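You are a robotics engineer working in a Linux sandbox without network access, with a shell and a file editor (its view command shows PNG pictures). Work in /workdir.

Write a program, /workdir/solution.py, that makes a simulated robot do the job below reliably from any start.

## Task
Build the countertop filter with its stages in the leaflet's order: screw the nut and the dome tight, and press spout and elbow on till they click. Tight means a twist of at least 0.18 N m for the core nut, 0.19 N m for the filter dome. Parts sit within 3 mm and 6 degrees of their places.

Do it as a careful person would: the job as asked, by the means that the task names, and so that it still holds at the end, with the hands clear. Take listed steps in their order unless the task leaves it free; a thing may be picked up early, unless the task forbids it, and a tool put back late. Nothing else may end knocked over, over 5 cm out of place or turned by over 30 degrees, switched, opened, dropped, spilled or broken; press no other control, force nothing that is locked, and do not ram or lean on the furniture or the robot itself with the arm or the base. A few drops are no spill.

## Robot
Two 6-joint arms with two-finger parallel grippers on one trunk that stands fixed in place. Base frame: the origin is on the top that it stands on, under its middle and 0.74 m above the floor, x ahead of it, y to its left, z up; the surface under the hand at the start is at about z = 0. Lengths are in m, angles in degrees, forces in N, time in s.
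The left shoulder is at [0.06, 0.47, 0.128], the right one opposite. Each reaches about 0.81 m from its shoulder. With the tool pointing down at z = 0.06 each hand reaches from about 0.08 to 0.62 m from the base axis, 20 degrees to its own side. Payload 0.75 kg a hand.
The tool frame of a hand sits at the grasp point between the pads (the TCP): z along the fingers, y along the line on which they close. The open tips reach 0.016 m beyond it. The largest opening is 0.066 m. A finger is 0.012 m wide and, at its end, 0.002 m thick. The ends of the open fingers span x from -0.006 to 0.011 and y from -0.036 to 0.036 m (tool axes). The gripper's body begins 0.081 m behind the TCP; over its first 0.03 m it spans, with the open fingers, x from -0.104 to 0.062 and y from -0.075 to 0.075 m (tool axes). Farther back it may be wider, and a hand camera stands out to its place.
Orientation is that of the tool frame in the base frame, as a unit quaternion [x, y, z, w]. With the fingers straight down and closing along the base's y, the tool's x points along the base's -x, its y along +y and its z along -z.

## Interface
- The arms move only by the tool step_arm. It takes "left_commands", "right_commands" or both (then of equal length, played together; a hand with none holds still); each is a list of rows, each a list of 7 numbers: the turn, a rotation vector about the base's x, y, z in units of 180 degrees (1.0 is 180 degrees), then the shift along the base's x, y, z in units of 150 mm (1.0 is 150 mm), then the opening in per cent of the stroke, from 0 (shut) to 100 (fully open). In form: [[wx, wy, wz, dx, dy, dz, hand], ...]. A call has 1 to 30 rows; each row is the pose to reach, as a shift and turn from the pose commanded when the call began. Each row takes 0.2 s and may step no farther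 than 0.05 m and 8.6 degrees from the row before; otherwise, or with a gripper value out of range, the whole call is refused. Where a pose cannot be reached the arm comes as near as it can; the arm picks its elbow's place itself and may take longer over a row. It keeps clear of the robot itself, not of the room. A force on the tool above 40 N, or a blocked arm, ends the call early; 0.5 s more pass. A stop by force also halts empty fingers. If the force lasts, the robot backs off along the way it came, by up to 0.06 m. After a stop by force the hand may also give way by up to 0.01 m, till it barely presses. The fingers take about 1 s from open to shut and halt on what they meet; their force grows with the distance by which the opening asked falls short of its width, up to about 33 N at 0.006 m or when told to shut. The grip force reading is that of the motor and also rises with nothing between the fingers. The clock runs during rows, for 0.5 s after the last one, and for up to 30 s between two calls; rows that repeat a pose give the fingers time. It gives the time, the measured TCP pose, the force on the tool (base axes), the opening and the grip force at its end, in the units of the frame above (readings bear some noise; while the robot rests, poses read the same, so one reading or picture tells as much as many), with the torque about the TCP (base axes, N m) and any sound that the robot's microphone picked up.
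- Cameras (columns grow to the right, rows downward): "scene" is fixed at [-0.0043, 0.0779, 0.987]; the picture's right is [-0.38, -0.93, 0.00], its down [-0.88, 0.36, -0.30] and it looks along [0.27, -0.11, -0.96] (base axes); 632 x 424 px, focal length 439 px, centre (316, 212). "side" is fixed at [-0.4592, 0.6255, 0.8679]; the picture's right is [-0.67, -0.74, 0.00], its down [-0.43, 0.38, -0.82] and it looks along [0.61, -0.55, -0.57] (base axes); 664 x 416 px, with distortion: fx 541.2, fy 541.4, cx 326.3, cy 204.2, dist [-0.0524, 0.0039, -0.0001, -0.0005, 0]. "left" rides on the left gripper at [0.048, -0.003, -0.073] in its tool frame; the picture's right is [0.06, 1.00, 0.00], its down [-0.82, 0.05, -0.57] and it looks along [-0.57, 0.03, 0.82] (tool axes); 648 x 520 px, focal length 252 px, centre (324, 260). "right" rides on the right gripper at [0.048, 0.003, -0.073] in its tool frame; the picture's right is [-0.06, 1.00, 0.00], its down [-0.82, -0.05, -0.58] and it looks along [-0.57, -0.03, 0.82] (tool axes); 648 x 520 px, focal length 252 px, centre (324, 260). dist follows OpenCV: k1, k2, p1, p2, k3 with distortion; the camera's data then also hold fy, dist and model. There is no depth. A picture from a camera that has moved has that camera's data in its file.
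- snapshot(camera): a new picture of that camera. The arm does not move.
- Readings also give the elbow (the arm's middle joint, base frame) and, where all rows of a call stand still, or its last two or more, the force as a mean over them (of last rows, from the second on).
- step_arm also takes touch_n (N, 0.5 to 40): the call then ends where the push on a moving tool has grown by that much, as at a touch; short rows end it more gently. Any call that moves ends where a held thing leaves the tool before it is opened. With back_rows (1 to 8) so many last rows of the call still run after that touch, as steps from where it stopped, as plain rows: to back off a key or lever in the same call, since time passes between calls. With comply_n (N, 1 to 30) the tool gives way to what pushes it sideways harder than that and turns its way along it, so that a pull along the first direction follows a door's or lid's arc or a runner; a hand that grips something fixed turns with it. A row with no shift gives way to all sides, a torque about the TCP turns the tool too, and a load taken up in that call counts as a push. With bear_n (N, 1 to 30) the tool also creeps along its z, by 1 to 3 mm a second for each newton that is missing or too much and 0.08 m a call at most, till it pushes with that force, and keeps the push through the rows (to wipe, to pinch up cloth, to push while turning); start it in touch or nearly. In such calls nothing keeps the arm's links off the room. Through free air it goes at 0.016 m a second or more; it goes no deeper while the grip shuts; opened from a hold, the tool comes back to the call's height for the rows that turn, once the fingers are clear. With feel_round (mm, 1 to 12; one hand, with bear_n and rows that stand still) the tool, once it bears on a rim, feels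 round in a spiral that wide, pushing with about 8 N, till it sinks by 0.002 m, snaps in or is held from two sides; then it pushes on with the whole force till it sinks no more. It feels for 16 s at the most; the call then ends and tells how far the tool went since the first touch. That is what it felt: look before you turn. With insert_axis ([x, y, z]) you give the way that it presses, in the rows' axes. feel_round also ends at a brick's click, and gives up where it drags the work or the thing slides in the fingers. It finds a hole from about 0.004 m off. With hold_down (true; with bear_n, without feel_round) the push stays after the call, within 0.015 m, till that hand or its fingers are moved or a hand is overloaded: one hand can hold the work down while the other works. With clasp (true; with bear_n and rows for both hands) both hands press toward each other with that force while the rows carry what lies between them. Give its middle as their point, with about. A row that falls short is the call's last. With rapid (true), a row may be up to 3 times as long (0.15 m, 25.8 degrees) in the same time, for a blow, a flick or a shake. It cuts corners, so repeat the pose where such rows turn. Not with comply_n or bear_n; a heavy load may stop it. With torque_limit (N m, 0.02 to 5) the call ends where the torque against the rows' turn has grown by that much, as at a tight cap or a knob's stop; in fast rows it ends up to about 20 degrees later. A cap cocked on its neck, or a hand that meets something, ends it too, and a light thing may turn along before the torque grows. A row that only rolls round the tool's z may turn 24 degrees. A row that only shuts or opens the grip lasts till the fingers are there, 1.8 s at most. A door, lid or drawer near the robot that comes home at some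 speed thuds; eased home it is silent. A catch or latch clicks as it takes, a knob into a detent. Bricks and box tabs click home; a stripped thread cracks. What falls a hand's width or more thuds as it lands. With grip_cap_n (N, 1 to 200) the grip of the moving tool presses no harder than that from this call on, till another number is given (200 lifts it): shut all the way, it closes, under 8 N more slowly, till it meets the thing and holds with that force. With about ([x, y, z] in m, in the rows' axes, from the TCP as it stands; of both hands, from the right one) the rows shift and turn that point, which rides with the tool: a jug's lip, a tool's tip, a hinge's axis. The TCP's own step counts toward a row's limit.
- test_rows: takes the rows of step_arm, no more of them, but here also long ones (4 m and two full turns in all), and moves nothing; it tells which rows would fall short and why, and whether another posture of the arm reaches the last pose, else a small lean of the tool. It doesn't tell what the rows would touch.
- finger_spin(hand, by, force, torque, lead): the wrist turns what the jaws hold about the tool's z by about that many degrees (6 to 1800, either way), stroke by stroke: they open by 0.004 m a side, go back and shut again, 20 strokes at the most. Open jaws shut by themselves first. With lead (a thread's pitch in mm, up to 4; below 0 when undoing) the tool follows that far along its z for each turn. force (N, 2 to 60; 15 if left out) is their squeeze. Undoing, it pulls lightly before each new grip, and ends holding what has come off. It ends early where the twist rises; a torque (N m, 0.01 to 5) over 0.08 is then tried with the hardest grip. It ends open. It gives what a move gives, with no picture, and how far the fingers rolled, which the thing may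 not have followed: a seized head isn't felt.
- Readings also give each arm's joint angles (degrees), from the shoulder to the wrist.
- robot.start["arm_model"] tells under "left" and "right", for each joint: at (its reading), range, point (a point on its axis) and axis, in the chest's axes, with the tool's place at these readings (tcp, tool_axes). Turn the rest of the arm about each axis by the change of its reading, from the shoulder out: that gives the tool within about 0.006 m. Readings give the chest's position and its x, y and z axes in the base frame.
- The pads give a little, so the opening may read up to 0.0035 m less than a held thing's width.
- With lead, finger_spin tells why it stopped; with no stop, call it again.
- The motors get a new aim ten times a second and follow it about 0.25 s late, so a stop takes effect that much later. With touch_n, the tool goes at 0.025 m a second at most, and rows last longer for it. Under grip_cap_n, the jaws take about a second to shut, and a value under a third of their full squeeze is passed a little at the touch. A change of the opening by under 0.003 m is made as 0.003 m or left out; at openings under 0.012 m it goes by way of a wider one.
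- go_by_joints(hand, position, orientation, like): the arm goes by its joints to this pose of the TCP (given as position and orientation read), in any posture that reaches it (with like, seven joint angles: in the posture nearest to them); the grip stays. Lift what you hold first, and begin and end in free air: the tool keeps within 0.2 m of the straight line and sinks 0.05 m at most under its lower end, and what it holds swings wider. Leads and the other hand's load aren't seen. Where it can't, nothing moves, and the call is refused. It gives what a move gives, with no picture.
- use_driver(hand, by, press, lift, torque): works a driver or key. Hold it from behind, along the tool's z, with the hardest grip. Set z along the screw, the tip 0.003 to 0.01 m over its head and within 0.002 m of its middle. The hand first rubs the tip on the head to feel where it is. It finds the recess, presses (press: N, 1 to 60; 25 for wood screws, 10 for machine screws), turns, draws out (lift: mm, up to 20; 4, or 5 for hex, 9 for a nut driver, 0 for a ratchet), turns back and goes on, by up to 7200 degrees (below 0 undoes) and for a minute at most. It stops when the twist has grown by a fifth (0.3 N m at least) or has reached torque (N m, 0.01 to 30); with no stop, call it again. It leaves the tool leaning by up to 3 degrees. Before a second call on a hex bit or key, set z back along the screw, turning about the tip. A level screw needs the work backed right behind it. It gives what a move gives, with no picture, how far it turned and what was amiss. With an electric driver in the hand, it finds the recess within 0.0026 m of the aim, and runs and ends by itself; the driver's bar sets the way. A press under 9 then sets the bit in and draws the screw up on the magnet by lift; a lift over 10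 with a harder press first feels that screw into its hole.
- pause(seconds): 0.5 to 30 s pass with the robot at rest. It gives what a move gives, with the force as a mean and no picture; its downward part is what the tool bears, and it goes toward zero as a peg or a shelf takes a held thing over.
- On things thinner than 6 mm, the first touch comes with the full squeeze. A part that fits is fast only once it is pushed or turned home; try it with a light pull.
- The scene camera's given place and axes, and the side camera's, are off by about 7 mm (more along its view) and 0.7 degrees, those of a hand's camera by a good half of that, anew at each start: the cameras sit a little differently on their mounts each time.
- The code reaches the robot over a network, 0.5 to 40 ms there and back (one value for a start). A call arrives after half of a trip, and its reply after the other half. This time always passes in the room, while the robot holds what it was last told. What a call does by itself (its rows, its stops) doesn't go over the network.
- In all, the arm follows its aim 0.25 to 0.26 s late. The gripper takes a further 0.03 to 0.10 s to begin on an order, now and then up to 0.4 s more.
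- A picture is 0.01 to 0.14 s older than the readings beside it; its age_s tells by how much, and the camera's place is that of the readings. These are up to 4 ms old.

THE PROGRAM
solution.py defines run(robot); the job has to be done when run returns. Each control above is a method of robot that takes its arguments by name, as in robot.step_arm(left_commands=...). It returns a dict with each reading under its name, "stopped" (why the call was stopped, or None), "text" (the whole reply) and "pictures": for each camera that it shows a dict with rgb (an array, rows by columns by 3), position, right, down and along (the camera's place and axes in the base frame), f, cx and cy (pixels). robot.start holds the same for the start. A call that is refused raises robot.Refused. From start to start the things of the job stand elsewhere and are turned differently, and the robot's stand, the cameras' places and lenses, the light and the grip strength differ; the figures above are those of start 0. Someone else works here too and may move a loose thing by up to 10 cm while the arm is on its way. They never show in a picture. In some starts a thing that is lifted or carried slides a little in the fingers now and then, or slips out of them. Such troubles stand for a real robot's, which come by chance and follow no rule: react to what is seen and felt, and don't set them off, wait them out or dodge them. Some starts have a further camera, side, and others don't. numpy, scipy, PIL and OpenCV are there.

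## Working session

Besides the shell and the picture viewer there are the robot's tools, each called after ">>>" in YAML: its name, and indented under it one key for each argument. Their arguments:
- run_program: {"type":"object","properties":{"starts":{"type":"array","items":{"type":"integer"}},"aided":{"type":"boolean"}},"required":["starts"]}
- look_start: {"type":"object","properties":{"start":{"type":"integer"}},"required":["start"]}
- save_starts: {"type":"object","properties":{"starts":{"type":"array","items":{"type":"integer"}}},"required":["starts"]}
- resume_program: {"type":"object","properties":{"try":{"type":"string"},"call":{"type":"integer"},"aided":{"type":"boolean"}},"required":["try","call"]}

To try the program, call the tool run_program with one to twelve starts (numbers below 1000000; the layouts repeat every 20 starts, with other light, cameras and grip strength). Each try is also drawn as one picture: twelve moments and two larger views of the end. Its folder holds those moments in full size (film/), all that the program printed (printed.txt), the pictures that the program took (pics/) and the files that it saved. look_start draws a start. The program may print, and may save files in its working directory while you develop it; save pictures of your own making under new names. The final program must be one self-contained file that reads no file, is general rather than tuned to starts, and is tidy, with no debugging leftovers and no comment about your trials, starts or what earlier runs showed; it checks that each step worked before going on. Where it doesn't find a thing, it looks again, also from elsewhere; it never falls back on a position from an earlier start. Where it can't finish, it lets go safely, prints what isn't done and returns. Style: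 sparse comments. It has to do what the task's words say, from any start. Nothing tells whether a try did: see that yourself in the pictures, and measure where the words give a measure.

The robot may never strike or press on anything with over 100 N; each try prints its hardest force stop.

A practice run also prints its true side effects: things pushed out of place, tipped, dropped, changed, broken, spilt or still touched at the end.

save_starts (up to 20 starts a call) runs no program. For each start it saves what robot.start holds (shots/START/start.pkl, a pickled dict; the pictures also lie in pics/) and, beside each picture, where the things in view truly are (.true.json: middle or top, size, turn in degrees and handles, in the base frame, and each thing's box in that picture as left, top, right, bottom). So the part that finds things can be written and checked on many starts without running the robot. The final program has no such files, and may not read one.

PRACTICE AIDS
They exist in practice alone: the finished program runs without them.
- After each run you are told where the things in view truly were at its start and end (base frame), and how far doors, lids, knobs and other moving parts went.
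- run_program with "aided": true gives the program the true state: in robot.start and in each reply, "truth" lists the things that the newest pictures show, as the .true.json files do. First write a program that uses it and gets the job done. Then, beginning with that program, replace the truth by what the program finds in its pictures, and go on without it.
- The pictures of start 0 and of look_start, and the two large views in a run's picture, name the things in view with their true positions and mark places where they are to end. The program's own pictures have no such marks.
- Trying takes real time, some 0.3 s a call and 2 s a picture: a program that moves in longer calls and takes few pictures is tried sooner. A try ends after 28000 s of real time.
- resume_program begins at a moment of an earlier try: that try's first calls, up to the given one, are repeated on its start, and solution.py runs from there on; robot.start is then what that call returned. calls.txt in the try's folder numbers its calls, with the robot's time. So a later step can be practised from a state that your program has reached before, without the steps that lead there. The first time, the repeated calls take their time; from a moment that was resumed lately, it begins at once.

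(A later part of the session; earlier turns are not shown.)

```bash
cd /workdir; ls; ls src exp tools; wc -l src/*; cat src/4*
```

```text
exp
pics
runs
shots
solution.py
src
src_030
src_031
src_033
src_034
src_035
src_037
start0
tools
v
exp:
base.py
e1.py
e2.py
e3.py
e4.py
f1.py
f2.py
f3.py
f4.py
id1.py
kin.py
n1.py
q1.py
r1.py
s1.py
s2.py
s3.py
s4.py
t1.py
w1.py

src:
0_dev.txt
1_geometry.py
2_shapes.py
3_vision.py
4_arm.py
5_parts.py
6_job.py
7_sight.py
8_work.py
9_job.py

tools:
an2.py
an2b.py
build.py
c1.py
c2.py
c3.py
c4.py
c5.py
c6.py
c7.py
c8.py
crop.py
dev.py
ed.py
fitlib.py
fits.py
g1.py
g2.py
g3.py
g4.py
g5.py
g6.py
g7.py
g8.py
h1.py
k1.py
k10.py
k11.py
k2.py
k3.py
k4.py
k5.py
k6.py
k7.py
k8.py
k9.py
lagan.py
logm.py
mont.py
pics.py
s1.py
s2.py
s3.py
s4.py
s5.py
s6.py
shapefit.py
show.sh
sim.py
st1.py
stiff.py
strokes.py
t1.py
t2.py
t3.py
t4.py
t5.py
t6.py
t7.py
tr.py
truth.py
u1.py
u2.py
u3.py
u4.py
   68 src/0_dev.txt
  115 src/1_geometry.py
  194 src/2_shapes.py
  214 src/3_vision.py
  301 src/4_arm.py
   96 src/5_parts.py
  158 src/6_job.py
  226 src/7_sight.py
  228 src/8_work.py
  237 src/9_job.py
 1837 total


FULL_OPENING = 0.066
CAMERA = np.array([0.0478, 0, -0.0727])

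# A wall may stand this close beside the right arm, whose elbow swings back towards it.
WALL = -0.56

# Corners of a finger as its camera sees them: both sides of the tip, the inner and the outer root.
FINGER = np.array([[0.0087, 0.0004, 0.017], [-0.0011, 0.0, 0.0157], [-0.0229, 0.006, -0.0438], [0.0162, 0.0186, -0.0219]])


def finger_corners(opening):
    return [(FINGER + opening / 2 * Y) * [1, side, 1] for side in (1, -1)]


def fingers_shape(opening):
    shape = Shape()
    for a, b, c, d in finger_corners(opening):
        for start, end, count, low, high in ((a, b, 6, 0.2, 0.8), (b, c, 20, 0.05, 0.95), (d, a, 16, 0.25, 0.95)):
            shape.edge(start + np.linspace(low, high, count)[:, None] * (end - start), unit(end - start))
    return shape


def block(low, high, step=0.012):
    axes = [np.linspace(a, b, int((b - a) / step) + 2) for a, b in zip(low, high)]
    points = np.stack(np.meshgrid(*axes), -1).reshape(-1, 3)
    return points[((points == low) | (points == high)).any(1)]


HAND_BODY = np.concatenate([
    block((-0.025, -0.075, -0.095), (0.025, 0.075, -0.07)),
    block((-0.035, -0.04, -0.24), (0.035, 0.04, -0.095), 0.02),
    block((-0.11, -0.027, -0.145), (-0.035, 0.027, -0.096)),
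    block((0.04, -0.02, -0.105), (0.068, 0.02, -0.066))])


def hand_points(opening):
    """Points on the hand's surface in the tool frame, for keeping clear of things."""
    tip = np.array([[-0.003, 0, 0.016], [0.008, 0, 0.016], [-0.003, 0.002, 0.016], [0.008, 0.002, 0.016]])
    root = np.array([[-0.025, 0.004, -0.045], [0.025, 0.004, -0.045], [-0.022, 0.022, -0.045], [0.022, 0.022, -0.045]])
    finger = np.concatenate([*np.linspace(tip, root, 7), root - 0.015 * Z]) + opening / 2 * Y
    finger = np.r_[finger, (finger[::2] + finger[1::2])[6:] / 2]
    return np.r_[HAND_BODY, finger, finger * [1, -1, 1]]


class Arm:
    """One arm. Its poses are true ones: the readings, corrected by what its camera has shown."""

    JOINTS = [0, 1, 3, 4, 5, 6]
    SLACK = np.array([0.3, 0.65, 0.3, 0.1, 0.05, 0.15])
    STIFFNESS = np.array([4, 4, 4.5, 1.7, 1.7, 1.0])
    SAG = np.array([0, 7.5, 5, 0, 0, 0])

    def __init__(self, robot, side):
        self.robot, self.side = robot, side
        start = robot.start
        model, chest = start['arm_model'][side], np.array(start['chest position'])
        self.at, self.limits, self.points, axes = (
            np.array(model[key])[self.JOINTS] for key in ('at', 'range', 'point', 'axis'))
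        self.points, self.axes = self.points + chest, unit(axes)
        self.shoulder = self.points[1]
        self.home = frame(model['tcp'] + chest, Rotation.from_matrix(np.transpose(model['tool_axes'])).as_matrix())
        self.zero, self.offset, self.origin = np.zeros(6), np.zeros(3), np.zeros(3)
        self.calibrated = False
        self.lead, self.strain, self.push, self.clicked = np.zeros(6), np.zeros(6), 0.0, False
        self.opening, self.axis, self.touch = FULL_OPENING, -Z, None
        self.read(start)
        hand = np.sign(self.shoulder[1])
        self.given_mount = upright(CAMERA - 0.0029 * hand * Y, 176.6 * hand) @ turned(Y, 35.1) @ turned(Z, -90)
        self.mount = self.given_mount

    def chain(self, joints):
        """The tool's pose as it would be read, and a point and the direction of each joint's axis."""
        turns = rotation(self.axes * np.radians(joints - self.at)[..., None])
        links = frame(self.points - (turns @ self.points[..., None])[..., 0], turns)
        frames = np.stack(list(itertools.accumulate(np.moveaxis(links, -3, 0), np.matmul)), -3)
        points = transform(frames, self.points[:, None])[..., 0, :]
        return frames[..., -1, :, :] @ self.home, points, rotate(frames, self.axes[:, None])[..., 0, :]

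    def unchain(self, pose, joints):
        joints = joints + np.zeros(pose.shape[:-2] + (6,))
        for _ in range(20):
            reached, points, axes = self.chain(joints)
            error = gap(reached, pose)
            if np.abs(error).max() < 1e-5:
                break
            slopes = np.concatenate([axes, np.cross(axes, reached[..., None, :3, 3] - points)], -1)
            step = np.linalg.solve(slopes @ np.swapaxes(slopes, -1, -2) + 1e-6 * np.eye(6), slopes @ error[..., None])
            step = np.degrees(step[..., 0])
            joints = joints + step / np.maximum(1, np.abs(step).max(-1, keepdims=True) / 25)
        return joints, np.abs(error).max(-1) < 1e-4

    def tool_at(self, joints):
        return frame(self.origin) @ self.chain(joints + self.zero)[0] @ frame(self.offset)

    @property
    def tool(self):
        return self.tool_at(self.joints)

    def solve(self, tool, seed=None):
        """Joint angles for tool poses, and the degrees left to the nearest limit (below 0: out of reach)."""
        if seed is None:
            swing = heading(tool[..., :3, 3] - 0.2 * tool[..., :3, 2] - self.shoulder)
            swing = swing - heading(self.points[4] - self.shoulder)
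            roll = heading(tool[..., :3, 1]) - heading(self.home[:3, 1]) - swing
            seed = np.zeros(swing.shape + (6,)) + [0, 10, 80, 0, 70, 0]
            for joint, turn in ((0, swing), (5, roll)):
                seed[..., joint] = wrap(self.at[joint] + turn * np.sign(self.axes[joint, 2]))
        joints, found = self.unchain(frame(-self.origin) @ tool @ frame(-self.offset), seed + self.zero)
        joints = wrap(joints - self.zero)
        room = np.minimum(joints - self.limits[:, 0], self.limits[:, 1] - joints).min(-1)
        return joints, np.where(found, np.min([room, 400 * self.elbow_room(joints), joints[..., 4] - 8], axis=0), -90)

    def forearm(self, joints):
        """Points from the elbow to the wrist."""
        points = self.chain(joints)[1]
        return np.linspace(points[..., 2, :], points[..., 4, :], 12, axis=-2)

    def elbow_room(self, joints):
        """How far the arm keeps from the wall and the trunk."""
        forearm = self.forearm(joints)
        return np.minimum(forearm[..., 0, 1] - WALL, np.linalg.norm(forearm[..., :2], axis=-1).min(-1)) - 0.055

    def read(self, reply):
        side = self.side
        self.reply = reply
        self.reading = frame(reply[side + '_position'], Rotation.from_quat(reply[side + '_orientation']).as_matrix())
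        self.joints = self.unchain(self.reading, np.array(reply[side + '_joint angles'])[self.JOINTS])[0]
        self.force, self.width = np.array(reply[side + '_force']), reply[side + '_opening']
        return self.listen(reply)

    def listen(self, reply):
        heard = [line for line in reply['text'].splitlines() if line.startswith('heard')]
        self.clicked |= any('snap' in line or 'click' in line for line in heard)
        return reply

    def ask(self, control, **arguments):
        try:
            return self.read(control(**arguments))
        except self.robot.Refused as refusal:
            raise Trouble(f'a move was refused: {refusal}')

    def call(self, rows, **options):
        commands = np.c_[rows[:, :3] / np.pi, rows[:, 3:] / 0.15, np.full(len(rows), 100 * self.opening / FULL_OPENING)]
        reply = self.ask(self.robot.step_arm, **{self.side + '_commands': commands.tolist()}, **options)
        self.axis = rotation(rows[-1, :3]) @ self.axis
        if 'now the measured one' in reply['text']:
            self.axis, self.lead, self.strain, self.push = self.reading[:3, 2], self.SAG * self.give(self.joints), np.zeros(6), 0.0
        return reply

    def give(self, joints):
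        """Degrees that the joints give for each newton with which the tool pushes down."""
        pose, points, axes = self.chain(joints)
        return -np.cross(axes, pose[..., None, :3, 3] - points)[..., 2] / self.STIFFNESS

    def aim(self, joints):
        """The pose that has to be commanded for these joint angles, as the arm sags under its weight."""
        return self.chain(joints - self.SAG * self.give(joints))[0]

    def follow(self, path, push=None, rest=1, **options):
        """Moves through these joint angles, leading each joint by its friction. Returns why it stopped, if so.

        With push, the joints are also led by what they give under that force, and how far they
        are held back tells the force with which the tool then pushes down.
        """
        for part in np.array_split(path, 1 + (len(path) - 1) // 29):
            before, held, lead, commands = self.joints, self.joints, self.lead, []
            for joints, share in zip(part, np.linspace(0, 1, len(part) + 1)[1:]):
                way = np.sign(joints - held) * (np.abs(joints - held) > np.where((joints - held) * lead > 0, 0.02, 0.1))
                lead = np.where(way != 0, way * np.maximum(way * lead, self.SLACK), lead)
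                held = np.where(way != 0, joints, held)
                commands.append(held + lead + (1 - share) * self.strain + share * (push or 0) * self.give(held))
            origin = self.aim(before + self.lead + self.strain)
            reply = self.call(gap(origin, self.aim(np.array(commands + commands[-1:] * rest))), **options)
            if stopped := reply['stopped'] or next((key for key in reply if 'out of reach' in key), None):
                self.strain, self.push = np.zeros(6), 0.0
                return stopped
            self.lead, give = np.clip(lead, -self.SLACK, self.SLACK), self.give(self.joints)
            self.strain = commands[-1] - self.lead - self.joints
            self.push = (self.strain * self.STIFFNESS) @ give / ((give * self.STIFFNESS) @ give)
            self.felt = self.push  #D
            if push is None or self.push < 2.5:
                stuck = np.abs(self.joints - before) < 0.08
                self.lead = self.lead + stuck * np.clip(self.strain, -self.SLACK, self.SLACK)
                self.strain, self.push = np.zeros(6), 0.0
        return None

    def straight(self, tool, step=0.02, **options):
        change = gap(self.tool, tool)
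        count = 2 + int(max(np.linalg.norm(change[3:]) / step, np.linalg.norm(change[:3]) / 0.08,
                            abs(self.push - (options.get('push') or 0)) / 4))
        path, room = self.solve(nudge(self.tool, np.linspace(0, change, count + 1)[1:]), self.joints)
        if room.min() < -3:
            raise Trouble(f'the {self.side} arm cannot reach that far')
        return self.follow(path, **options)

    def swing_path(self, start, goal):
        probes = self.tool_at(np.linspace(start, goal, 9))
        change = np.linalg.norm(gap(probes[:-1], probes[1:]).reshape(-1, 2, 3), axis=2).max(0) * 8
        return np.linspace(start, goal, 2 + int(max(change[0] / 0.115, change[1] / 0.032)))[1:]

    def settle(self, tool, aside=0.0008, height=0.003, turn=0.6):
        """Corrects what is out of tolerance and leaves the rest, as each reversal of a joint stirs up new errors."""
        for tries in range(6):
            error = gap(self.tool, tool)
            wrong = [np.degrees(np.linalg.norm(error[:3])) > turn, np.linalg.norm(error[3:5]) > aside, abs(error[5]) > height]
            if not any(wrong):
                break
            self.move(nudge(self.tool, error * np.repeat(wrong, (3, 2, 1))), 0.012, rest=0)
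        log('   settle', tries, 1000 * gap(self.tool, tool)[3:], np.degrees(gap(self.tool, tool)[:3]))  #D

    def move(self, tool, step=0.02, **options):
        if stopped := self.straight(tool, step, **options):
            raise Trouble(f'the {self.side} arm was stopped: {stopped}')

    def lower(self, tool, most, step=0.008, near=0.003):
        """Lowers the tool straight down to a pose, or till it is held up near it, and returns the height left.

        Where it is held up sooner, it pushes harder step by step, with up to so many newtons.
        It also stops at a click, and where the fingers slip.
        """
        before, stride, stalls, clicked, width = np.inf, 0, 0, self.clicked, self.width
        for _ in range(60):
            left = self.tool[2, 3] - tool[2, 3]
            stalls = stalls + 1 if before - left < 0.4 * stride else 0
            log('   lower', 1000 * left, 'push %.1f' % getattr(self, 'felt', 0), 1000 * gap(self.tool, tool)[3:5], np.degrees(gap(self.tool, tool)[:3]), self.force, 1000 * self.width)  #D
            if not stalls:
                self.touch = self.tool
            stuck = stalls and (left < near or self.push > most - 1.5)
            if left < 0.0008 or stuck or self.clicked > clicked or self.width < width - 0.001:
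                break
            give, push = self.give(self.joints), self.push
            spare = max(min(most + 4, 34) - push, 2) if push else 34
            stride = min(step, left, spare * np.radians((give * self.STIFFNESS) @ give) / 2)
            if stalls > (push == 0):
                stride, push = min(left, 0.0015), push + 4
            before = left
            if self.straight(raised(tool, left - stride), max(stride / 2.5, 0.002), push=min(push, most), rest=0):
                return self.tool[2, 3] - tool[2, 3]
        return left

    def ease(self):
        """Takes the push off what the tool bears on."""
        self.move(self.tool, push=0, rest=0)

    def relax(self):
        """Takes the lead off the joints, so that they don't creep on while the hand rolls."""
        change = gap(self.aim(self.joints + self.lead + self.strain), self.aim(self.joints))
        self.lead, self.strain, self.push = np.zeros(6), np.zeros(6), 0.0
        self.call(np.outer([0.5, 1], change))

    def grip(self, opening, force=200):
        self.opening = opening
        self.call(np.zeros((1, 6)), grip_cap_n=force)

    def roll(self, to, step=23, **options):
        """Turns the last joint alone to this angle. Returns why it stopped, if so."""
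        by = to - self.joints[5]
        turns = np.radians(np.linspace(0, by, 2 + int(abs(by) / step))[1:])
        return self.call(np.outer(turns, np.r_[self.axis, ORIGIN]), **options)['stopped']

    def look(self):
        view = View(self.listen(self.robot.snapshot(camera=self.side))['pictures'][self.side])
        self.joints = self.unchain(view.place @ inverse(self.given_mount), self.joints)[0]
        view.joints, view.place = self.joints, self.mount
        view.bare = view.free.copy()
        for corners in finger_corners(self.width):
            side = np.sign(corners[3, 1]) * Y
            view.cover(np.r_[corners, corners[2:] + 0.03 * side - 0.02 * Z, corners[2:] - 0.03 * Z])
        view.place = self.tool @ self.mount
        return view

    def find_mount(self):
        """Measures where the camera sits on the hand, from the open fingers."""
        view = self.look()
        view.place, view.free = np.eye(4), view.bare
        guess, shape = inverse(self.given_mount), fingers_shape(self.width)
        fit = refine(view, shape, guess, spread(0.3, (3, 4, 7)), 6000)
        note('mount', view, fit, 1000 * gap(self.given_mount, inverse(fit.pose))[3:])  #D
        if fit.quality > 0.8:
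            self.mount = inverse(fit.pose)
        return fit.quality > 0.8

    def calibrate(self, sightings, place):
        """Finds the joints' zero errors from sightings of the filter base at this place; returns the base's pose."""
        joints = np.array([view.joints for view, _ in sightings])
        seen = np.array([inverse(view.place) @ fit.pose for view, fit in sightings])
        weights = np.array([np.linalg.inv(np.linalg.cholesky(
            4 * np.linalg.inv(fit.information) + np.diag(spread(0.12, 0.4) ** 2))) for _, fit in sightings])
        prior = np.array([0.5, 0.8, 0.8, 2, 2, 2.5, 0.0015, 0.0015, 0.0015, 0.02, 0.02])

        def misfit(x):
            self.zero, self.offset, self.origin = np.split(np.r_[x[:-1] * prior, 0], (6, 9))
            errors = gap(self.tool_at(joints) @ self.mount @ seen, upright(place, x[-1]))
            return np.r_[(weights @ errors[..., None]).ravel(), x[:-1]]

        x = least_squares(misfit, np.r_[0 * prior, heading(sightings[0][1].pose[:, 0])], loss='soft_l1').x
        misfits = np.linalg.norm(misfit(x)[:-len(prior)].reshape(-1, 6), axis=1)
        log('calibrated', self.side, self.zero, 1000 * self.offset, 1000 * self.origin, x[-1], 'misfit', misfits)  #D
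        return upright(place, x[-1]), misfits
```

```bash
cd /workdir; cat src/9*
```

```text
SNUG, TIGHT = 0.12, 0.26
STROKE = 165
ATTEMPTS = 6


class Job(Handling):
    """Each part is put on, and then made fast."""

    def slide_on(self, arm, part):
        yaw = self.approach(arm, 0.0012)
        self.thread(arm, max(SHOULDER - 0.008, part.level), yaw, 7)
        arm.lower(self.over(part.level - 0.0005, yaw), 12, 0.025)
        self.release(arm)
        self.back_off(arm)
        self.see_seated(arm.look(), part)

    def push_on(self, arm, part):
        """The seal is a snug fit. It tips in the fingers if it is pushed before it has entered."""
        yaw = self.approach(arm, 0.0012)
        self.centre(arm, SHOULDER + 0.006, yaw, 0.001)
        self.thread(arm, SHOULDER - 0.003, yaw, 3.5, 0.0016)
        entered = arm.lower(self.over(SHOULDER - 0.014, yaw), 17, 0.006) < 0.003
        entered &= not DEV.get('early')  #D
        if entered:
            arm.lower(self.over(part.level, yaw), 19, 0.018, 0.011)
        self.release(arm)
        self.back_off(arm)
        self.see_seated(arm.look(), part)

    def press_down(self, arm, part):
        """Presses on a disc with a fingertip on either side of the core till it is seated.

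        Pressed off its middle, it tips and jams, so the aim shifts towards the side that has stayed high.
        """
        yaw = facing(arm.tool)
        ahead, aim = rotate(turned(Z, yaw), X), -0.001
        lowest, stalls = np.inf, 0
        while (level := self.mounted[part][2, 3]) > part.level + 0.002:
            lowest, stalls = (level, 0) if level < lowest - 0.002 else (lowest, stalls + 1)
            if stalls > 3:
                raise Trouble(f'the {part.name} does not go down')
            aim = np.clip(aim - 0.006 * self.where(part)[:3, 2] @ ahead, -0.005, 0.003)
            tool = pointing(self.base[:3, 3] + aim * ahead, yaw, 38) @ frame(-TIP)
            log('   press', 1000 * level, 'lean %.1f' % np.degrees(self.where(part)[:3, 2] @ ahead), 'aim', 1000 * aim)  #D
            arm.settle(raised(tool, level + part.height + 0.009), 0.001)
            arm.grip(0.022)
            arm.lower(raised(tool, part.level + part.height - 0.004), 26 + 2 * stalls, 0.012, 0 if stalls else 0.0045)
            self.mounted[part] = frame((transform(arm.tool, TIP)[2] - self.base[2, 3] - part.height) * Z)
            arm.ease()
            arm.opening = 0.05
            self.back_off(arm)
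            self.see_seated(arm.look(), part)

    def set_nut(self, arm, part):
        self.thread(arm, part.level + 0.006, self.approach(arm, 0.001), 5)
        self.release(arm, 0.028)

    def set_dome(self, arm, part):
        yaw = self.approach(arm, 0.001)
        self.thread(arm, SHOULDER - 0.014, yaw, 6)
        arm.lower(self.over(BOSS_TOP + 0.008, yaw), 5, 0.016)
        self.thread(arm, part.level + 0.005, yaw, 6)
        self.release(arm)

    def stand_over(self, arm, part):
        """Brings the axis about which the open hand rolls onto that of the nut or the dome."""
        hold = self.where(part)[:3, 3] * FLAT + (self.base[2, 3] + part.level + part.turning) * Z
        arm.settle(pointing(hold, facing(arm.tool), 0) @ frame(arm.offset * FLAT), 0.0008, 0.003, 0.8)
        arm.relax()

    def turn(self, arm, part, to, step, twist):
        """One stroke clockwise, pushing down so that the base stays put. Returns whether the twist stopped it."""
        opening = arm.opening
        arm.grip(0)
        tell(arm, 'grip')  #D
        if not self.grips(arm, part):
            raise Trouble(f'the fingers did not close on the {part.name}')
        arm.move(arm.tool, push=12 if twist == TIGHT else 9)
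        tell(arm, 'push')  #D
        stopped = arm.roll(to, step, torque_limit=twist)
        tell(arm, 'turned')  #D
        arm.relax()
        arm.grip(opening)
        truly(self.robot, arm.side, part.name, 'filter base')  #D
        return 'torque' in (stopped or '')

    def tighten(self, arm, part):
        """Turns in long strokes till the part seats, then slowly up to the twist."""
        snug = tight = False
        for _ in range(18):
            left = self.see_seated(arm.look(), part)
            self.stand_over(arm, part)
            snug, tight = snug and left < 0.002, tight and left < 0.002
            if tight:
                arm.roll(0)
                arm.move(arm.tool @ turned(Y, -20))
                return self.back_off(arm)
            if not snug or arm.joints[5] > STROKE - 40:
                arm.roll(arm.joints[5] - 180 if snug else -STROKE)
                self.stand_over(arm, part)
            if snug:
                checkpoint(self, part.name + ' snug')  #D
                snug = tight = self.turn(arm, part, arm.joints[5] + 40, 2, TIGHT)
            else:
                snug = self.turn(arm, part, STROKE, 11.5 if left < part.pitch + 0.001 else 23, SNUG)
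        raise Trouble(f'the {part.name} does not get tight')

    def plug_on(self, arm, part):
        """The click locks a plug's turn, and the spout's hook is out of sight in the hand: it is left loose at first."""
        yaw = self.approach(arm, 0.001)
        self.thread(arm, part.level + 0.002, yaw, 4)
        grasp = self.grasp
        self.see_both(arm)
        truly(self.robot, arm.side, part.name, 'filter base')  #D
        _, level, lean = self.misplaced(arm)
        if level > part.level + 0.009 or lean > 18:
            raise Trouble(f'the {part.name} is not on its nipple')
        self.grasp = grasp
        self.set_plug(arm, part, part is ELBOW and self.firm and not yaw)

    def clicked(self):
        return any(arm.clicked for arm in self.arms.values())

    def set_plug(self, arm, part, press):
        if press and not self.clicked():
            arm.lower(self.over(part.level - 0.008), 32, 0.004, 0)
        self.release(arm, 0.02 if part is SPOUT else 0.012)
        self.mounted[part] = upright(part.seat[:3, 3], heading(self.mounted[part][:, 0]))
        self.back_off(arm)
        truly(self.robot, arm.side, part.name, 'filter base')  #D
        self.see_seated(arm.look(), part)
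        if self.clearance(arm.tool, hand_points(arm.width)) < 0.015:
            self.back_off(arm)

    def press_top(self, arms, part):
        """Presses with both fingertips, set apart so that the part doesn't turn under them."""
        arm, hold = self.come_to(arms, part, ON_TOP, 0.006)
        arm.grip(0.006)
        arm.settle(raised(self.where(part) @ hold, 0.006), 0.001)
        arm.lower(raised(self.base @ part.seat @ hold, -0.006), 32, 0.004, 0)
        arm.ease()
        arm.opening = 0.04
        self.back_off(arm)
        truly(self.robot, arm.side, part.name, 'filter base')  #D
        self.see_seated(arm.look(), part)
        return arm

    def press_home(self, arm, part):
        """Turns a loose plug the right way and presses it till it clicks, with either hand."""
        arms = [arm, self.arms['left']]
        for tries in range(4):
            if part is SPOUT:
                self.see_spout(arm)
            askew = abs(heading(self.mounted[part][:, 0]))
            log('askew', askew)  #D
            checkpoint(self, part.name + ' loose')  #D
            if self.clicked():
                if askew > 6:
                    print(f'The {part.name} has clicked, but is turned by {askew:.0f} degrees.')
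            elif part is ELBOW and askew < 2.5 + tries / 2:
                arm = self.press_top(arms, part)
            else:
                arm, hold = self.come_to(arms, part, BY_FOOT if part is SPOUT else part.grasps, part.width + 0.02)
                self.close_on(arm, part, hold)
                arm.settle(self.over(self.misplaced(arm)[1]), 0.001, 0.002)
                self.set_plug(arm, part, part is SPOUT and askew < 12)
            if self.clicked():
                return
        raise Trouble(f'the {part.name} does not click')

    def recover(self, arm, part, attempt):
        """Finds out where things are after a step went wrong."""
        self.withdraw()
        if self.held and attempt == 3 and part is not SPOUT:
            self.put_back(arm)
        self.survey()
        in_doubt = not self.held and (part in self.mounted or attempt > 2)
        if in_doubt and arm.calibrated and not self.clicked():
            self.seek(arm, part)

    def install(self, part):
        arm = self.arms['left' if part in (SEAL, *STAGES) else 'right']
        put_on, make_fast = {
            SEAL: (self.push_on, self.press_down), NUT: (self.set_nut, self.tighten), DOME: (self.set_dome, self.tighten),
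            SPOUT: (self.plug_on, self.press_home), ELBOW: (self.plug_on, self.press_home),
        }.get(part, (self.slide_on, self.press_down))
        self.shunned = []
        for hand in self.arms.values():
            hand.clicked = False
        for attempt in range(ATTEMPTS):
            try:
                if attempt:
                    self.recover(arm, part, attempt)
                self.take_turn(arm)
                if arm.side == 'right' and SPOUT not in (*self.places, *self.mounted, self.held):
                    self.see_spout(arm)
                if part not in self.mounted:
                    if not self.held:
                        checkpoint(self, part.name)  #D
                        self.pick(arm, part)
                    put_on(arm, part)
                elif part.round:
                    self.come_to([arm], part, part.grasps, min(part.width + 0.028, FULL_OPENING))
                make_fast(arm, part)
                self.mounted[part] = part.seat
                return self.built.append(part)
            except Trouble as trouble:
                log('TROUBLE', trouble)  #D
                reason = trouble
        raise reason

    def leave(self):
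        """Sets down what is still held, and takes both hands away."""
        for _ in range(2):
            try:
                if len(self.built) < len(PARTS):
                    self.withdraw()
                for arm in self.arms.values():
                    if self.held and self.grips(arm, self.held):
                        self.put_back(arm, insist=True)
                    self.park(arm)
                return
            except Trouble as trouble:
                print(f'While taking the hands away: {trouble}.')


def run(robot):
    job = Job(robot)
    try:
        job.survey()
        for part in PARTS:
            job.install(part)
    except Trouble as trouble:
        print('Not done:', ', '.join(part.name for part in PARTS if part not in job.built), f'({trouble}).')
    job.leave()
```

```bash
cd /workdir; cat src/0* src/1* src/5* src/6*
```

```text
import os, pickle, time
np.set_printoptions(precision=2, suppress=True, linewidth=200)
DEV = dict(calls=[], trace=[], n=0, t=0, quiet=False, out='.')
def log(*a):
    with open(DEV['out'] + '/log.txt', 'a') as f:
        print('%3d %5.1f' % (DEV['n'], DEV['t']), *[('%.2f' % x) if isinstance(x, float) else x for x in a], file=f)
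def trace(kind, **k): DEV['trace'].append((kind, k))
def note(tag, view, fit, *a):
    log(tag, 'q %.2f n %d c %.2f' % (fit.quality, fit.count, getattr(fit, 'colour', 0)), 1000 * fit.pose[:3, 3], 'tilt', np.degrees(fit.pose[:2, 2]), 'yaw %.1f' % heading(fit.pose[:, 0]), *a)
    im = np.clip(view.image[..., ::-1], 0, 255).astype(np.uint8).copy(); im[~view.free] //= 2
    im = cv2.resize(im, None, fx=2, fy=2)
    if id(view) in getattr(fit, 'marks', {}):
        for p, o, g in zip(*fit.marks[id(view)]):
            cv2.circle(im, tuple(map(int, (2 * p + 0.5).round())), 1, (0, 255, 0) if abs(o) < 1 and g > 0.034 else (0, 0, 255), -1)
    os.makedirs(DEV['out'] + '/fits', exist_ok=True)
    cv2.imwrite(DEV['out'] + '/fits/%03d_%s.jpg' % (DEV['n'], tag.replace(' ', '_')), im, [1, 85])
class Recorder:
    def __init__(s, robot):
        s.robot, s.start, s.Refused = robot, robot.start, robot.Refused
        s.keep('start', {}, robot.start)
    def keep(s, name, k, r):
        r = dict(r)
        if 'pictures' in r:
            r['pictures'] = {c: dict(p, rgb=cv2.imencode('.png', p['rgb'], [16, 1])[1]) for c, p in r['pictures'].items()}
        with open('calls.pkl', 'ab') as f: pickle.dump((name, k, r), f)
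    def __getattr__(s, name):
        def call(**k):
            DEV['n'] += 1
            r = getattr(s.robot, name)(**k); s.keep(name, k, r)
            DEV['t'] = r.get('t', DEV['t']); DEV['truth'] = r.get('truth', DEV.get('truth'))
            usual = ('stops so far', 'left_', 'right_', 'chest', 't:', 'left joints allow', 'right joints allow', 'taken', 'truth')
            odd = [l for l in r['text'].split('\n') if l and not l.startswith(usual)]
            if odd and name != 'snapshot': log('      >>', name, odd)
            return r
        return call
class _Out(pickle.Pickler):
    def persistent_id(s, o): return o.name if isinstance(o, Part) else None
class _In(pickle.Unpickler):
    def persistent_load(s, n): return next(p for p in PARTS if p.name == n)
def checkpoint(job, tag, **extra):
    log('=====', tag)
    st = dict(job={k: v for k, v in job.__dict__.items() if k not in ('robot', 'arms')}, n=DEV['n'], extra=extra,
              arms={h: {k: v for k, v in a.__dict__.items() if k != 'robot'} for h, a in job.arms.items()})
    with open(DEV['out'] + '/ck_%03d_%s.pkl' % (DEV['n'], tag.replace(' ', '_')), 'wb') as f: _Out(f).dump(st)
def restore(robot, path):
    st = _In(open(path, 'rb')).load(); job = Job.__new__(Job); job.__dict__.update(st['job']); job.robot = robot; job.arms = {}
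    for h, d in st['arms'].items():
        a = job.arms[h] = Arm.__new__(Arm); a.__dict__.update(d); a.robot = robot
    DEV['n'] = st['n']; job.__dict__.setdefault('shunned', [])
    return job, st['extra']
def truly(robot, camera, *names):
    r = robot.snapshot(camera=camera)
    for t in (r.get('truth') or {}).get('things', []) if isinstance(r.get('truth'), dict) else r.get('truth') or []:
        if any(n in t['name'] for n in names): log('   TRUE', t['name'], t['centre'], 'yaw', t.get('yaw'), 'tilt', t.get('tilt'), t.get('foot_top_z'))
    return r
def layout(robot):
    p = np.array(robot.start['left_position'] + robot.start['right_position'])
    T = robot.start['truth']; T = T.get('things', T) if isinstance(T, dict) else T
    b = next(t for t in T if t['name'] == 'filter base')
    import json
    def base(s):
        J = json.load(open('/workdir/shots/%d/pics/000_scene.true.json' % s)); J = J.get('things', J) if isinstance(J, dict) else J
        return next(t for t in J if t['name'] == 'filter base')['centre']
    return int(np.argmin([np.linalg.norm(np.subtract(base(s), b['centre'])) for s in range(20)]))
def tell(arm, tag):
    log(tag, 1000 * arm.tool[:3, 3], 'tilt', np.degrees(arm.tool[:2, 2]), 'j5 %.1f' % arm.joints[5], arm.force, arm.reply[arm.side + '_ft_torque'], 'w %.1f' % (1000 * arm.width), 'push %.1f' % arm.push)
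"""Builds the countertop filter: seal, five stages, plate, nut, dome, spout and inlet elbow.

Poses are 4 x 4 matrices in the base frame. Lengths are in m, angles in degrees.
"""
import itertools

import cv2
import numpy as np
from scipy.optimize import least_squares
from scipy.spatial.transform import Rotation

X, Y, Z = np.eye(3)
ORIGIN, FLAT = np.zeros(3), X + Y


class Trouble(Exception):
    """A step did not work out."""


def unit(v):
    return v / (np.linalg.norm(v, axis=-1, keepdims=True) + 1e-12)


def frame(position=ORIGIN, axes=np.eye(3)):
    position, axes = np.asarray(position, float), np.asarray(axes, float)
    pose = np.zeros(np.broadcast_shapes(position.shape[:-1], axes.shape[:-2]) + (4, 4))
    pose[..., :3, :3], pose[..., :3, 3], pose[..., 3, 3] = axes, position, 1
    return pose


def rotation(vector):
    vector = np.asarray(vector, float)
    matrices = Rotation.from_rotvec(vector.reshape(-1, 3)).as_matrix()
    return matrices.reshape(vector.shape[:-1] + (3, 3))


def turned(axis, degrees):
    return frame(ORIGIN, rotation(np.radians(degrees)[..., None] * axis))


def inverse(pose):
    return np.linalg.inv(pose)


def rotate(pose, vectors):
    return vectors @ np.swapaxes(pose[..., :3, :3], -1, -2)


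def transform(pose, points):
    return rotate(pose, points) + (pose[..., None, :3, 3] if np.ndim(points) > 1 else pose[..., :3, 3])


def nudge(pose, change):
    """Turns a pose about its own origin by change[:3] (radians) and shifts it by change[3:]."""
    change = np.asarray(change, float)
    return frame(pose[..., :3, 3] + change[..., 3:], rotation(change[..., :3]) @ pose[..., :3, :3])


def gap(a, b):
    """The change that nudges pose a onto pose b."""
    turn = b[..., :3, :3] @ np.swapaxes(a[..., :3, :3], -1, -2)
    vector = Rotation.from_matrix(turn.reshape(-1, 3, 3)).as_rotvec().reshape(turn.shape[:-1])
    return np.concatenate([vector, b[..., :3, 3] - a[..., :3, 3]], -1)


def raised(pose, height):
    return frame(height * Z) @ pose


def heading(vector):
    return np.degrees(np.arctan2(vector[..., 1], vector[..., 0]))


def facing(tool):
    """The yaw of a hand whose fingers close on a level line."""
    return heading(tool[..., :, 1]) - 90


def angle(a, b):
    return np.degrees(np.arccos(np.clip((unit(a) * unit(b)).sum(-1), -1, 1)))


def wrap(degrees):
    return (degrees + 180) % 360 - 180


def upright(position, yaw=0.0):
    return frame(position) @ turned(Z, yaw)


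def pointing(position, yaw, lean):
    """A tool pose with the fingers down, leant so that they point along yaw with the camera low."""
    return upright(position, yaw) @ turned(Y, 180.0 - np.asarray(lean))


def placed(solids, pose):
    return [(*transform(pose, np.array([a, b])), radius) for a, b, radius in solids]


def distance(points, solids):
    """The least distance of each set of points from these cylinders."""
    least = np.full(points.shape[:-2], np.inf)
    for a, b, radius in solids:
        axis, length = unit(b - a), np.linalg.norm(b - a)
        along = (points - a) @ axis
        aside = np.sqrt(np.maximum(((points - a) ** 2).sum(-1) - along ** 2, 0)) - radius
        beyond = np.abs(along - length / 2) - length / 2
        apart = np.hypot(np.maximum(aside, 0), np.maximum(beyond, 0)) + np.minimum(np.maximum(aside, beyond), 0)
        least = np.minimum(least, apart.min(-1))
    return least


def spread(turn, shift):
    """Standard deviations of a pose, from degrees and millimetres (one number or three)."""
    return np.r_[np.radians(turn) * np.ones(3), np.asarray(shift) / 1000 * np.ones(3)]


class Part:
    """A part of the filter, in a frame at the middle of its underside.

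    seat: its place on the base. bulk: cylinders that enclose it. width: between the fingers.
    grasps: tool poses in its frame, by lean and yaw. entry: the top of what it goes over.
    rests: the height at which it lies on the tray. top: what shows of it once it is on.
    pitch: that of its thread. turning: the hand's height on it for screwing.
    tube: a frame with z along the tube by which it is held.
    """

    def __init__(self, name, shape, seat, bulk, width, grasps, entry=STUD_TOP, rests=0.004, squeeze=20,
                 top=None, pitch=0.0, turning=0.0, tube=np.eye(4)):
        self.name, self.shape, self.seat, self.bulk, self.width = name, shape, frame(seat), bulk, width
        self.grasps, self.penalty = grasps, np.zeros(grasps.shape[:-2])
        self.entry, self.rests, self.squeeze = entry, rests, squeeze
        self.top, self.pitch, self.turning, self.tube = top or shape, pitch, turning, tube
        self.round, self.level = not seat[:2].any(), seat[2]
        self.points = np.concatenate([centre + radius * spokes(unit(b - a), 8) for a, b, radius in bulk
                                      for centre in np.linspace(a, b, 2 + int(np.linalg.norm(b - a) / 0.02))])
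        self.height = self.points[:, 2].max()

    def allow(self, grasps, penalty):
        """Adds grasps for when the best ones are out of reach."""
        self.grasps, self.penalty = np.r_[self.grasps, grasps], np.r_[self.penalty, np.full(grasps.shape[:-2], penalty)]
        return self


# In the tool frame: the middle of the pads, and the fingers' lowest corner when the hand leans.
PAD, TIP = np.array([0.0025, 0, 0.009]), np.array([0.008, 0, 0.016])
ALL_ROUND = np.arange(0, 360, 10.0)


def grasps(hold, leans, yaws=ALL_ROUND, pad=PAD):
    return pointing(hold, np.array(yaws, float), np.array(leans, float)[:, None]) @ frame(-pad)


def disc(name, shape, radius, height, level, hold, leans, other_leans, pad=PAD, **more):
    part = Part(name, shape, level * Z, [(ORIGIN, height * Z, radius)], 2 * radius,
                grasps(hold * Z, leans, pad=pad), **more)
    return part.allow(grasps(hold * Z, other_leans, pad=pad), 2.0)


SEAL = disc('core seal', washer_shape('red', 0.01885, 0.004), 0.01885, 0.004, BOSS_TOP, 0.0035, [38], [48],
            rests=0.012, squeeze=200)
STAGES = [disc(f'{name} stage', stage_shape(colour), 0.022, 0.02, BOSS_TOP + 0.004 + 0.02 * k, 0.013, [35], [20, 50])
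          for k, (name, colour) in enumerate([('sediment', 'white'), ('alloy', 'gold'), ('carbon', 'black'),
                                              ('mineral', 'pink'), ('stone', 'green')])]
PLATE = disc('pressure plate', washer_shape('grey', 0.0208, 0.008), 0.0208, 0.008, BOSS_TOP + 0.104,
             0.0085, [0, 10], [25, 40], rests=0.012)
NUT = disc('core nut', nut_shape(), 0.0142, 0.014, BOSS_TOP + 0.112, 0.0105, [0], [20, 35], pad=PAD * Z,
           pitch=0.00125, turning=0.021)
DOME = disc('filter dome', dome_shape(), 0.029, 0.163, SLAB_TOP, 0.152, [15, 20, 25, 30, 35], [5, 45],
            top=cap_shape(), pitch=0.003, turning=0.16)


HOOK = hook_shape()


def spout_grasps(tools, gap_wanted):
    """Those that keep the hand clear of the hook, and the hook out of the camera's view of the sleeve."""
    tools = tools.reshape(-1, 4, 4)
    hand = transform(tools, np.r_[hand_points(0.012), hand_points(0.03)])
    sight = np.linspace(transform(tools, CAMERA), 0.02 * Z, 40, axis=1)
    return tools[(distance(hand, HOOK.solids) > gap_wanted) & (distance(sight, HOOK.solids) > 0.004)]


# The spout's tube slips in the fingers when pushed hard, unless their tips bear on the sleeve.
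BY_FOOT = spout_grasps(grasps(0.0365 * Z, [35, 40, 45, 50, 60], pad=TIP), 0.01)
SPOUT = Part('spout', foot_shape().add(HOOK), OUTLET + COLLAR_TOP * Z,
             [(ORIGIN, 0.034 * Z, 0.01), *foot_shape().add(HOOK).solids], 0.0094, BY_FOOT, NIPPLE_TOP,
             squeeze=200, top=foot_shape())
SPOUT.allow(spout_grasps(grasps(0.06 * Z, [30, 40, 50]), 0.006), 1.5)
SPOUT.allow(spout_grasps(grasps(0.08 * Z, [40, 50]), 0.004), 2.0)
SPOUT.allow(grasps(0.108 * Z, range(-10, 41, 10), [-90])[:, 0], 5.0)

# Held by its branch, the elbow can be reached in more ways, but it tips when pushed hard.
BRANCH = 0.024 * Z
BY_SLEEVE = grasps(BRANCH - 0.002 * X, [-50, -40, -35, -30, 40, 45, 50, 60], [0, 180]).reshape(-1, 4, 4)
BY_BRANCH = np.array([frame(BRANCH - 0.02 * X) @ turned(X, roll) @ grasps(ORIGIN, range(-40, 41, 10), [0, 180])
                      for roll in range(-45, 46, 15)]).reshape(-1, 4, 4)
ELBOW = Part('inlet elbow', elbow_shape(), INLET + COLLAR_TOP * Z,
             [(ORIGIN, 0.034 * Z, 0.01), (BRANCH, BRANCH - 0.028 * X, 0.01)], 0.0196, BY_SLEEVE, NIPPLE_TOP,
             squeeze=200, tube=frame(BRANCH) @ turned(Y, 90))
ELBOW.allow(BY_BRANCH, 1.5)
ON_TOP = grasps(0.034 * Z, [15, 20, 25, 35], pad=TIP)
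PARTS = [SEAL, *STAGES, PLATE, NUT, DOME, SPOUT, ELBOW]

BASE, SOCKET, SOCKETED = base_shape(), socket_shape(0.06), socket_shape(0.11).add(HOOK)
UPPER_SPOUT = Shape().add(HOOK).bar(np.arange(0.04, 0.11, 0.004)[:, None] * Z, 0.0046)
BASE_BULK = [(x * X, x * X + SLAB_TOP * Z, 0.06) for x in (-0.035, 0, 0.035)] + [
    (ORIGIN, BOSS_TOP * Z, 0.025), (ORIGIN, STUD_TOP * Z, 0.006),
    (OUTLET, OUTLET + NIPPLE_TOP * Z, 0.008), (INLET, INLET + NIPPLE_TOP * Z, 0.008)]
TRUNK = [(ORIGIN, 0.05 * Z, 0.05), (ORIGIN, Z, 0.03)]
PEDESTAL = [(ORIGIN, 0.2 * Z, 0.115)]


BACK_OFF = 0.045


def levelled(pose):
    return upright(pose[:3, 3], heading(pose[:, 0]))


def mask(view, solids):
    for a, b, radius in solids:
        view.cover(np.concatenate([end + radius * spokes(unit(b - a), 16) for end in (a, b)]))


class Bench:
    """What is where on the table, and how the arms get about among it.

    places: the loose parts' poses. mounted: those of the parts on the base, in its frame.
    built: the parts that are finished. grasp: the held part's pose in the tool frame; taken: as it was before the
    fine corrections, which would add up where the picture tells little.
    """

    def __init__(self, robot):
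        self.robot = robot
        self.arms = {side: Arm(robot, side) for side in ('left', 'right')}
        self.base, self.places, self.mounted, self.built = None, {}, {}, []
        self.held, self.grasp, self.taken, self.taken_from, self.firm = None, None, None, None, False
        self.fixtures = TRUNK + [solid for arm in self.arms.values()
                                 for solid in placed(PEDESTAL, frame(arm.shoulder * FLAT))]
        self.far, self.shunned = None, []

    def where(self, part):
        return self.base @ self.mounted[part] if part in self.mounted else self.places[part]

    def obstacles(self, without=None):
        solids = list(self.fixtures)
        if self.base is not None:
            solids += placed(BASE_BULK, self.base)
        for part in (*self.places, *self.mounted):
            if part is not without:
                solids += placed(part.bulk, self.where(part))
        return solids

    def clearance(self, tools, points, without=None):
        """How far points on the hand keep from things, the table, the wall and the leaflet that leans behind."""
        points = transform(tools, points)
        height = points[..., 2]
        behind = np.maximum((self.far or 0.45) + 0.4 * height - points[..., 0], height - 0.28)
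        room = np.min([behind, height, points[..., 1] - WALL], axis=0)
        return np.minimum(distance(points, self.obstacles(without)), room.min(-1))

    def forearm_room(self, arm, joints):
        things = distance(arm.forearm(joints), self.obstacles()[len(self.fixtures):]) - 0.055
        return np.minimum(things, arm.elbow_room(joints) + 0.005)

    def cost(self, arm, tools, opening=FULL_OPENING, without=None, lift=0.0):
        """How awkward tool poses are; with lift, also coming down to them from so high and backing off again."""
        joints, room = arm.solve(tools)
        poses = [tools]
        if lift:
            poses += [raised(tools, lift), tools @ frame(-min(BACK_OFF, lift) * Z)]
            room = np.min([room] + [arm.solve(pose, joints)[1] for pose in poses[1:]], axis=0)
        cost = np.abs(joints[..., 3]) / 60 + np.abs(joints[..., 5]) / 200 + np.maximum(25 - room, 0) / 10
        for pose in self.shunned:
            apart = np.linalg.norm(gap(tools, pose).reshape(*cost.shape, 2, 3), axis=-1)
            cost += 3 * (apart < (0.35, 0.08)).all(-1)
        cost[(room < 2) | (self.forearm_room(arm, joints) < 0.005)] = np.inf
        for pose, wanted in zip(poses, (0.012, 0.025, 0.02)) if (room >= 2).any() else ():
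            clear = self.clearance(pose[room >= 2], hand_points(opening), without)
            cost[room >= 2] += 100 * np.maximum(wanted - clear, 0) + 1000 * np.maximum(-clear, 0)
        return cost

    def ways(self, arm, tool):
        """Paths that rise, swing over and go down to a pose."""
        start = arm.tool
        low, high = sorted((start[2, 3], tool[2, 3]))
        levels = low + np.arange(0, 0.28, 0.03)
        if self.held:
            levels = levels[np.argsort(abs(levels - high))]
        for level, slant in itertools.product(levels, (0, 1)):
            legs = []
            for end, seed in ((start, arm.joints), (tool, None)):
                rise = max(level - end[2, 3], 0) * (Z - slant * end[:3, 2] * FLAT / max(-end[2, 2], 0.5))
                legs.append(arm.solve(frame(np.linspace(ORIGIN, rise, 2 + int(np.linalg.norm(rise) / 0.03))) @ end, seed))
            (up, room_up), (down, room_down) = legs
            if min(room_up.min(), room_down.min()) > min(room_up[0], 0) - 0.5:
                path = np.r_[up[1:], arm.swing_path(up[-1], down[-1]), down[-2::-1]]
                yield path[np.r_[np.abs(np.diff(path, axis=0)).max(1) > 1e-3, True]]

    def detour(self, arm, tool, margin, most):
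        """A path round things, found by growing a tree of random moves from either end."""
        def free(a, b):
            return margin(np.linspace(a, b, 2 * len(arm.swing_path(a, b)) + 2)[1:], most) > 0

        random, trees = np.random.default_rng(len(self.shunned)), ([[arm.joints]], [[arm.solve(tool)[0]]])
        for k in range(500 if most > 0.02 else 2000):
            own, other = trees[k % 2], trees[1 - k % 2]
            branch = own[int(len(own) * random.random() ** 0.5)]
            change = random.normal(size=6) * spread(14, 60) * random.uniform(0.2, 1)
            joints, room = arm.solve(nudge(arm.tool_at(branch[-1]), change), branch[-1])
            if room > 1 and joints[2] > min(branch[-1][2], 20) and free(branch[-1], joints):
                own.append(branch + [joints])
                nearest = other[random.integers(len(other))]
                if free(joints, nearest[-1]):
                    corners = (own[-1] + nearest[::-1])[::-1 if k % 2 else 1]
                    break
        else:
            return None
        path, here = [], 0
        while here < len(corners) - 1:
            there = next(k for k in range(len(corners) - 1, here, -1) if k == here + 1 or free(corners[here], corners[k]))
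            path += [*arm.swing_path(corners[here], corners[there]), corners[there]]
            here = there

    def travel(self, arm, tool):
        """Goes to a pose by a way that keeps the arm and what it holds clear of things."""
        points = hand_points(max(arm.width, arm.opening))
        if self.held:
            points = np.r_[points, transform(self.grasp, self.held.points)]
        ends = np.array([arm.tool, tool])
        at_ends, cramped = self.clearance(ends, points), min(self.forearm_room(arm, arm.joints) - 0.002, 0)

        def margin(path, most=0.025):
            tools = arm.tool_at(path)
            away = np.linalg.norm(tools[:, None, :3, 3] - ends[:, :3, 3], axis=2)
            wanted = np.minimum(most, (at_ends - 0.004 + 0.15 * away).min(1))
            return min((self.clearance(tools, points) - wanted).min(), self.forearm_room(arm, path).min() - cramped)

        path = next((path for path in self.ways(arm, tool) if margin(path) > 0), None)
        for most in (0.025, 0.012):
            if path is None:
                log('   detour', most)  #D
                path = self.detour(arm, tool, margin, most)
        log('travel', arm.side, 1000 * tool[:3, 3], 'margin %.1f' % (1000 * margin(path) if path is not None else -99), 1000 * at_ends, None if path is None else len(path))  #D
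        if stopped := 'no clear way' if path is None else arm.follow(path):
            self.shunned.append(tool)
            raise Trouble(f'the {arm.side} arm did not get there: {stopped}')

    def park(self, arm):
        tool = pointing(arm.shoulder + [0.14, -0.01 * np.sign(arm.shoulder[1]), 0.16], 0, 0)
        if np.linalg.norm(gap(arm.tool, tool)[3:]) > 0.03:
            self.travel(arm, tool)

    def look_at(self, arm, target, side, lean, reach, roll=0, past=()):
        """Takes a picture of a target from about so many degrees to the side, and past these cylinders."""
        aside, steeper = np.mgrid[-60:61:15, 0:31:10].reshape(2, -1)
        tools = pointing(ORIGIN, heading(target - arm.shoulder) + side + aside, lean - steeper) @ turned(Z, roll)
        sight = arm.mount[:3, 3] + reach * rotate(arm.mount, unit(np.array([0, -0.42, 1])))
        tools = frame(target - rotate(tools, sight)) @ tools
        cost = self.cost(arm, tools) + np.abs(aside) / 30 + steeper / 15
        if past:
            lines = np.linspace(transform(tools, CAMERA), target - 0.06 * Z, 30, axis=1)
            cost += 100 * np.maximum(0.025 - distance(lines, past), 0)
        if cost.min() > 10:
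            raise Trouble(f'the {arm.side} arm finds no place to look from')
        self.travel(arm, tools[cost.argmin()])
        return arm.look()
```

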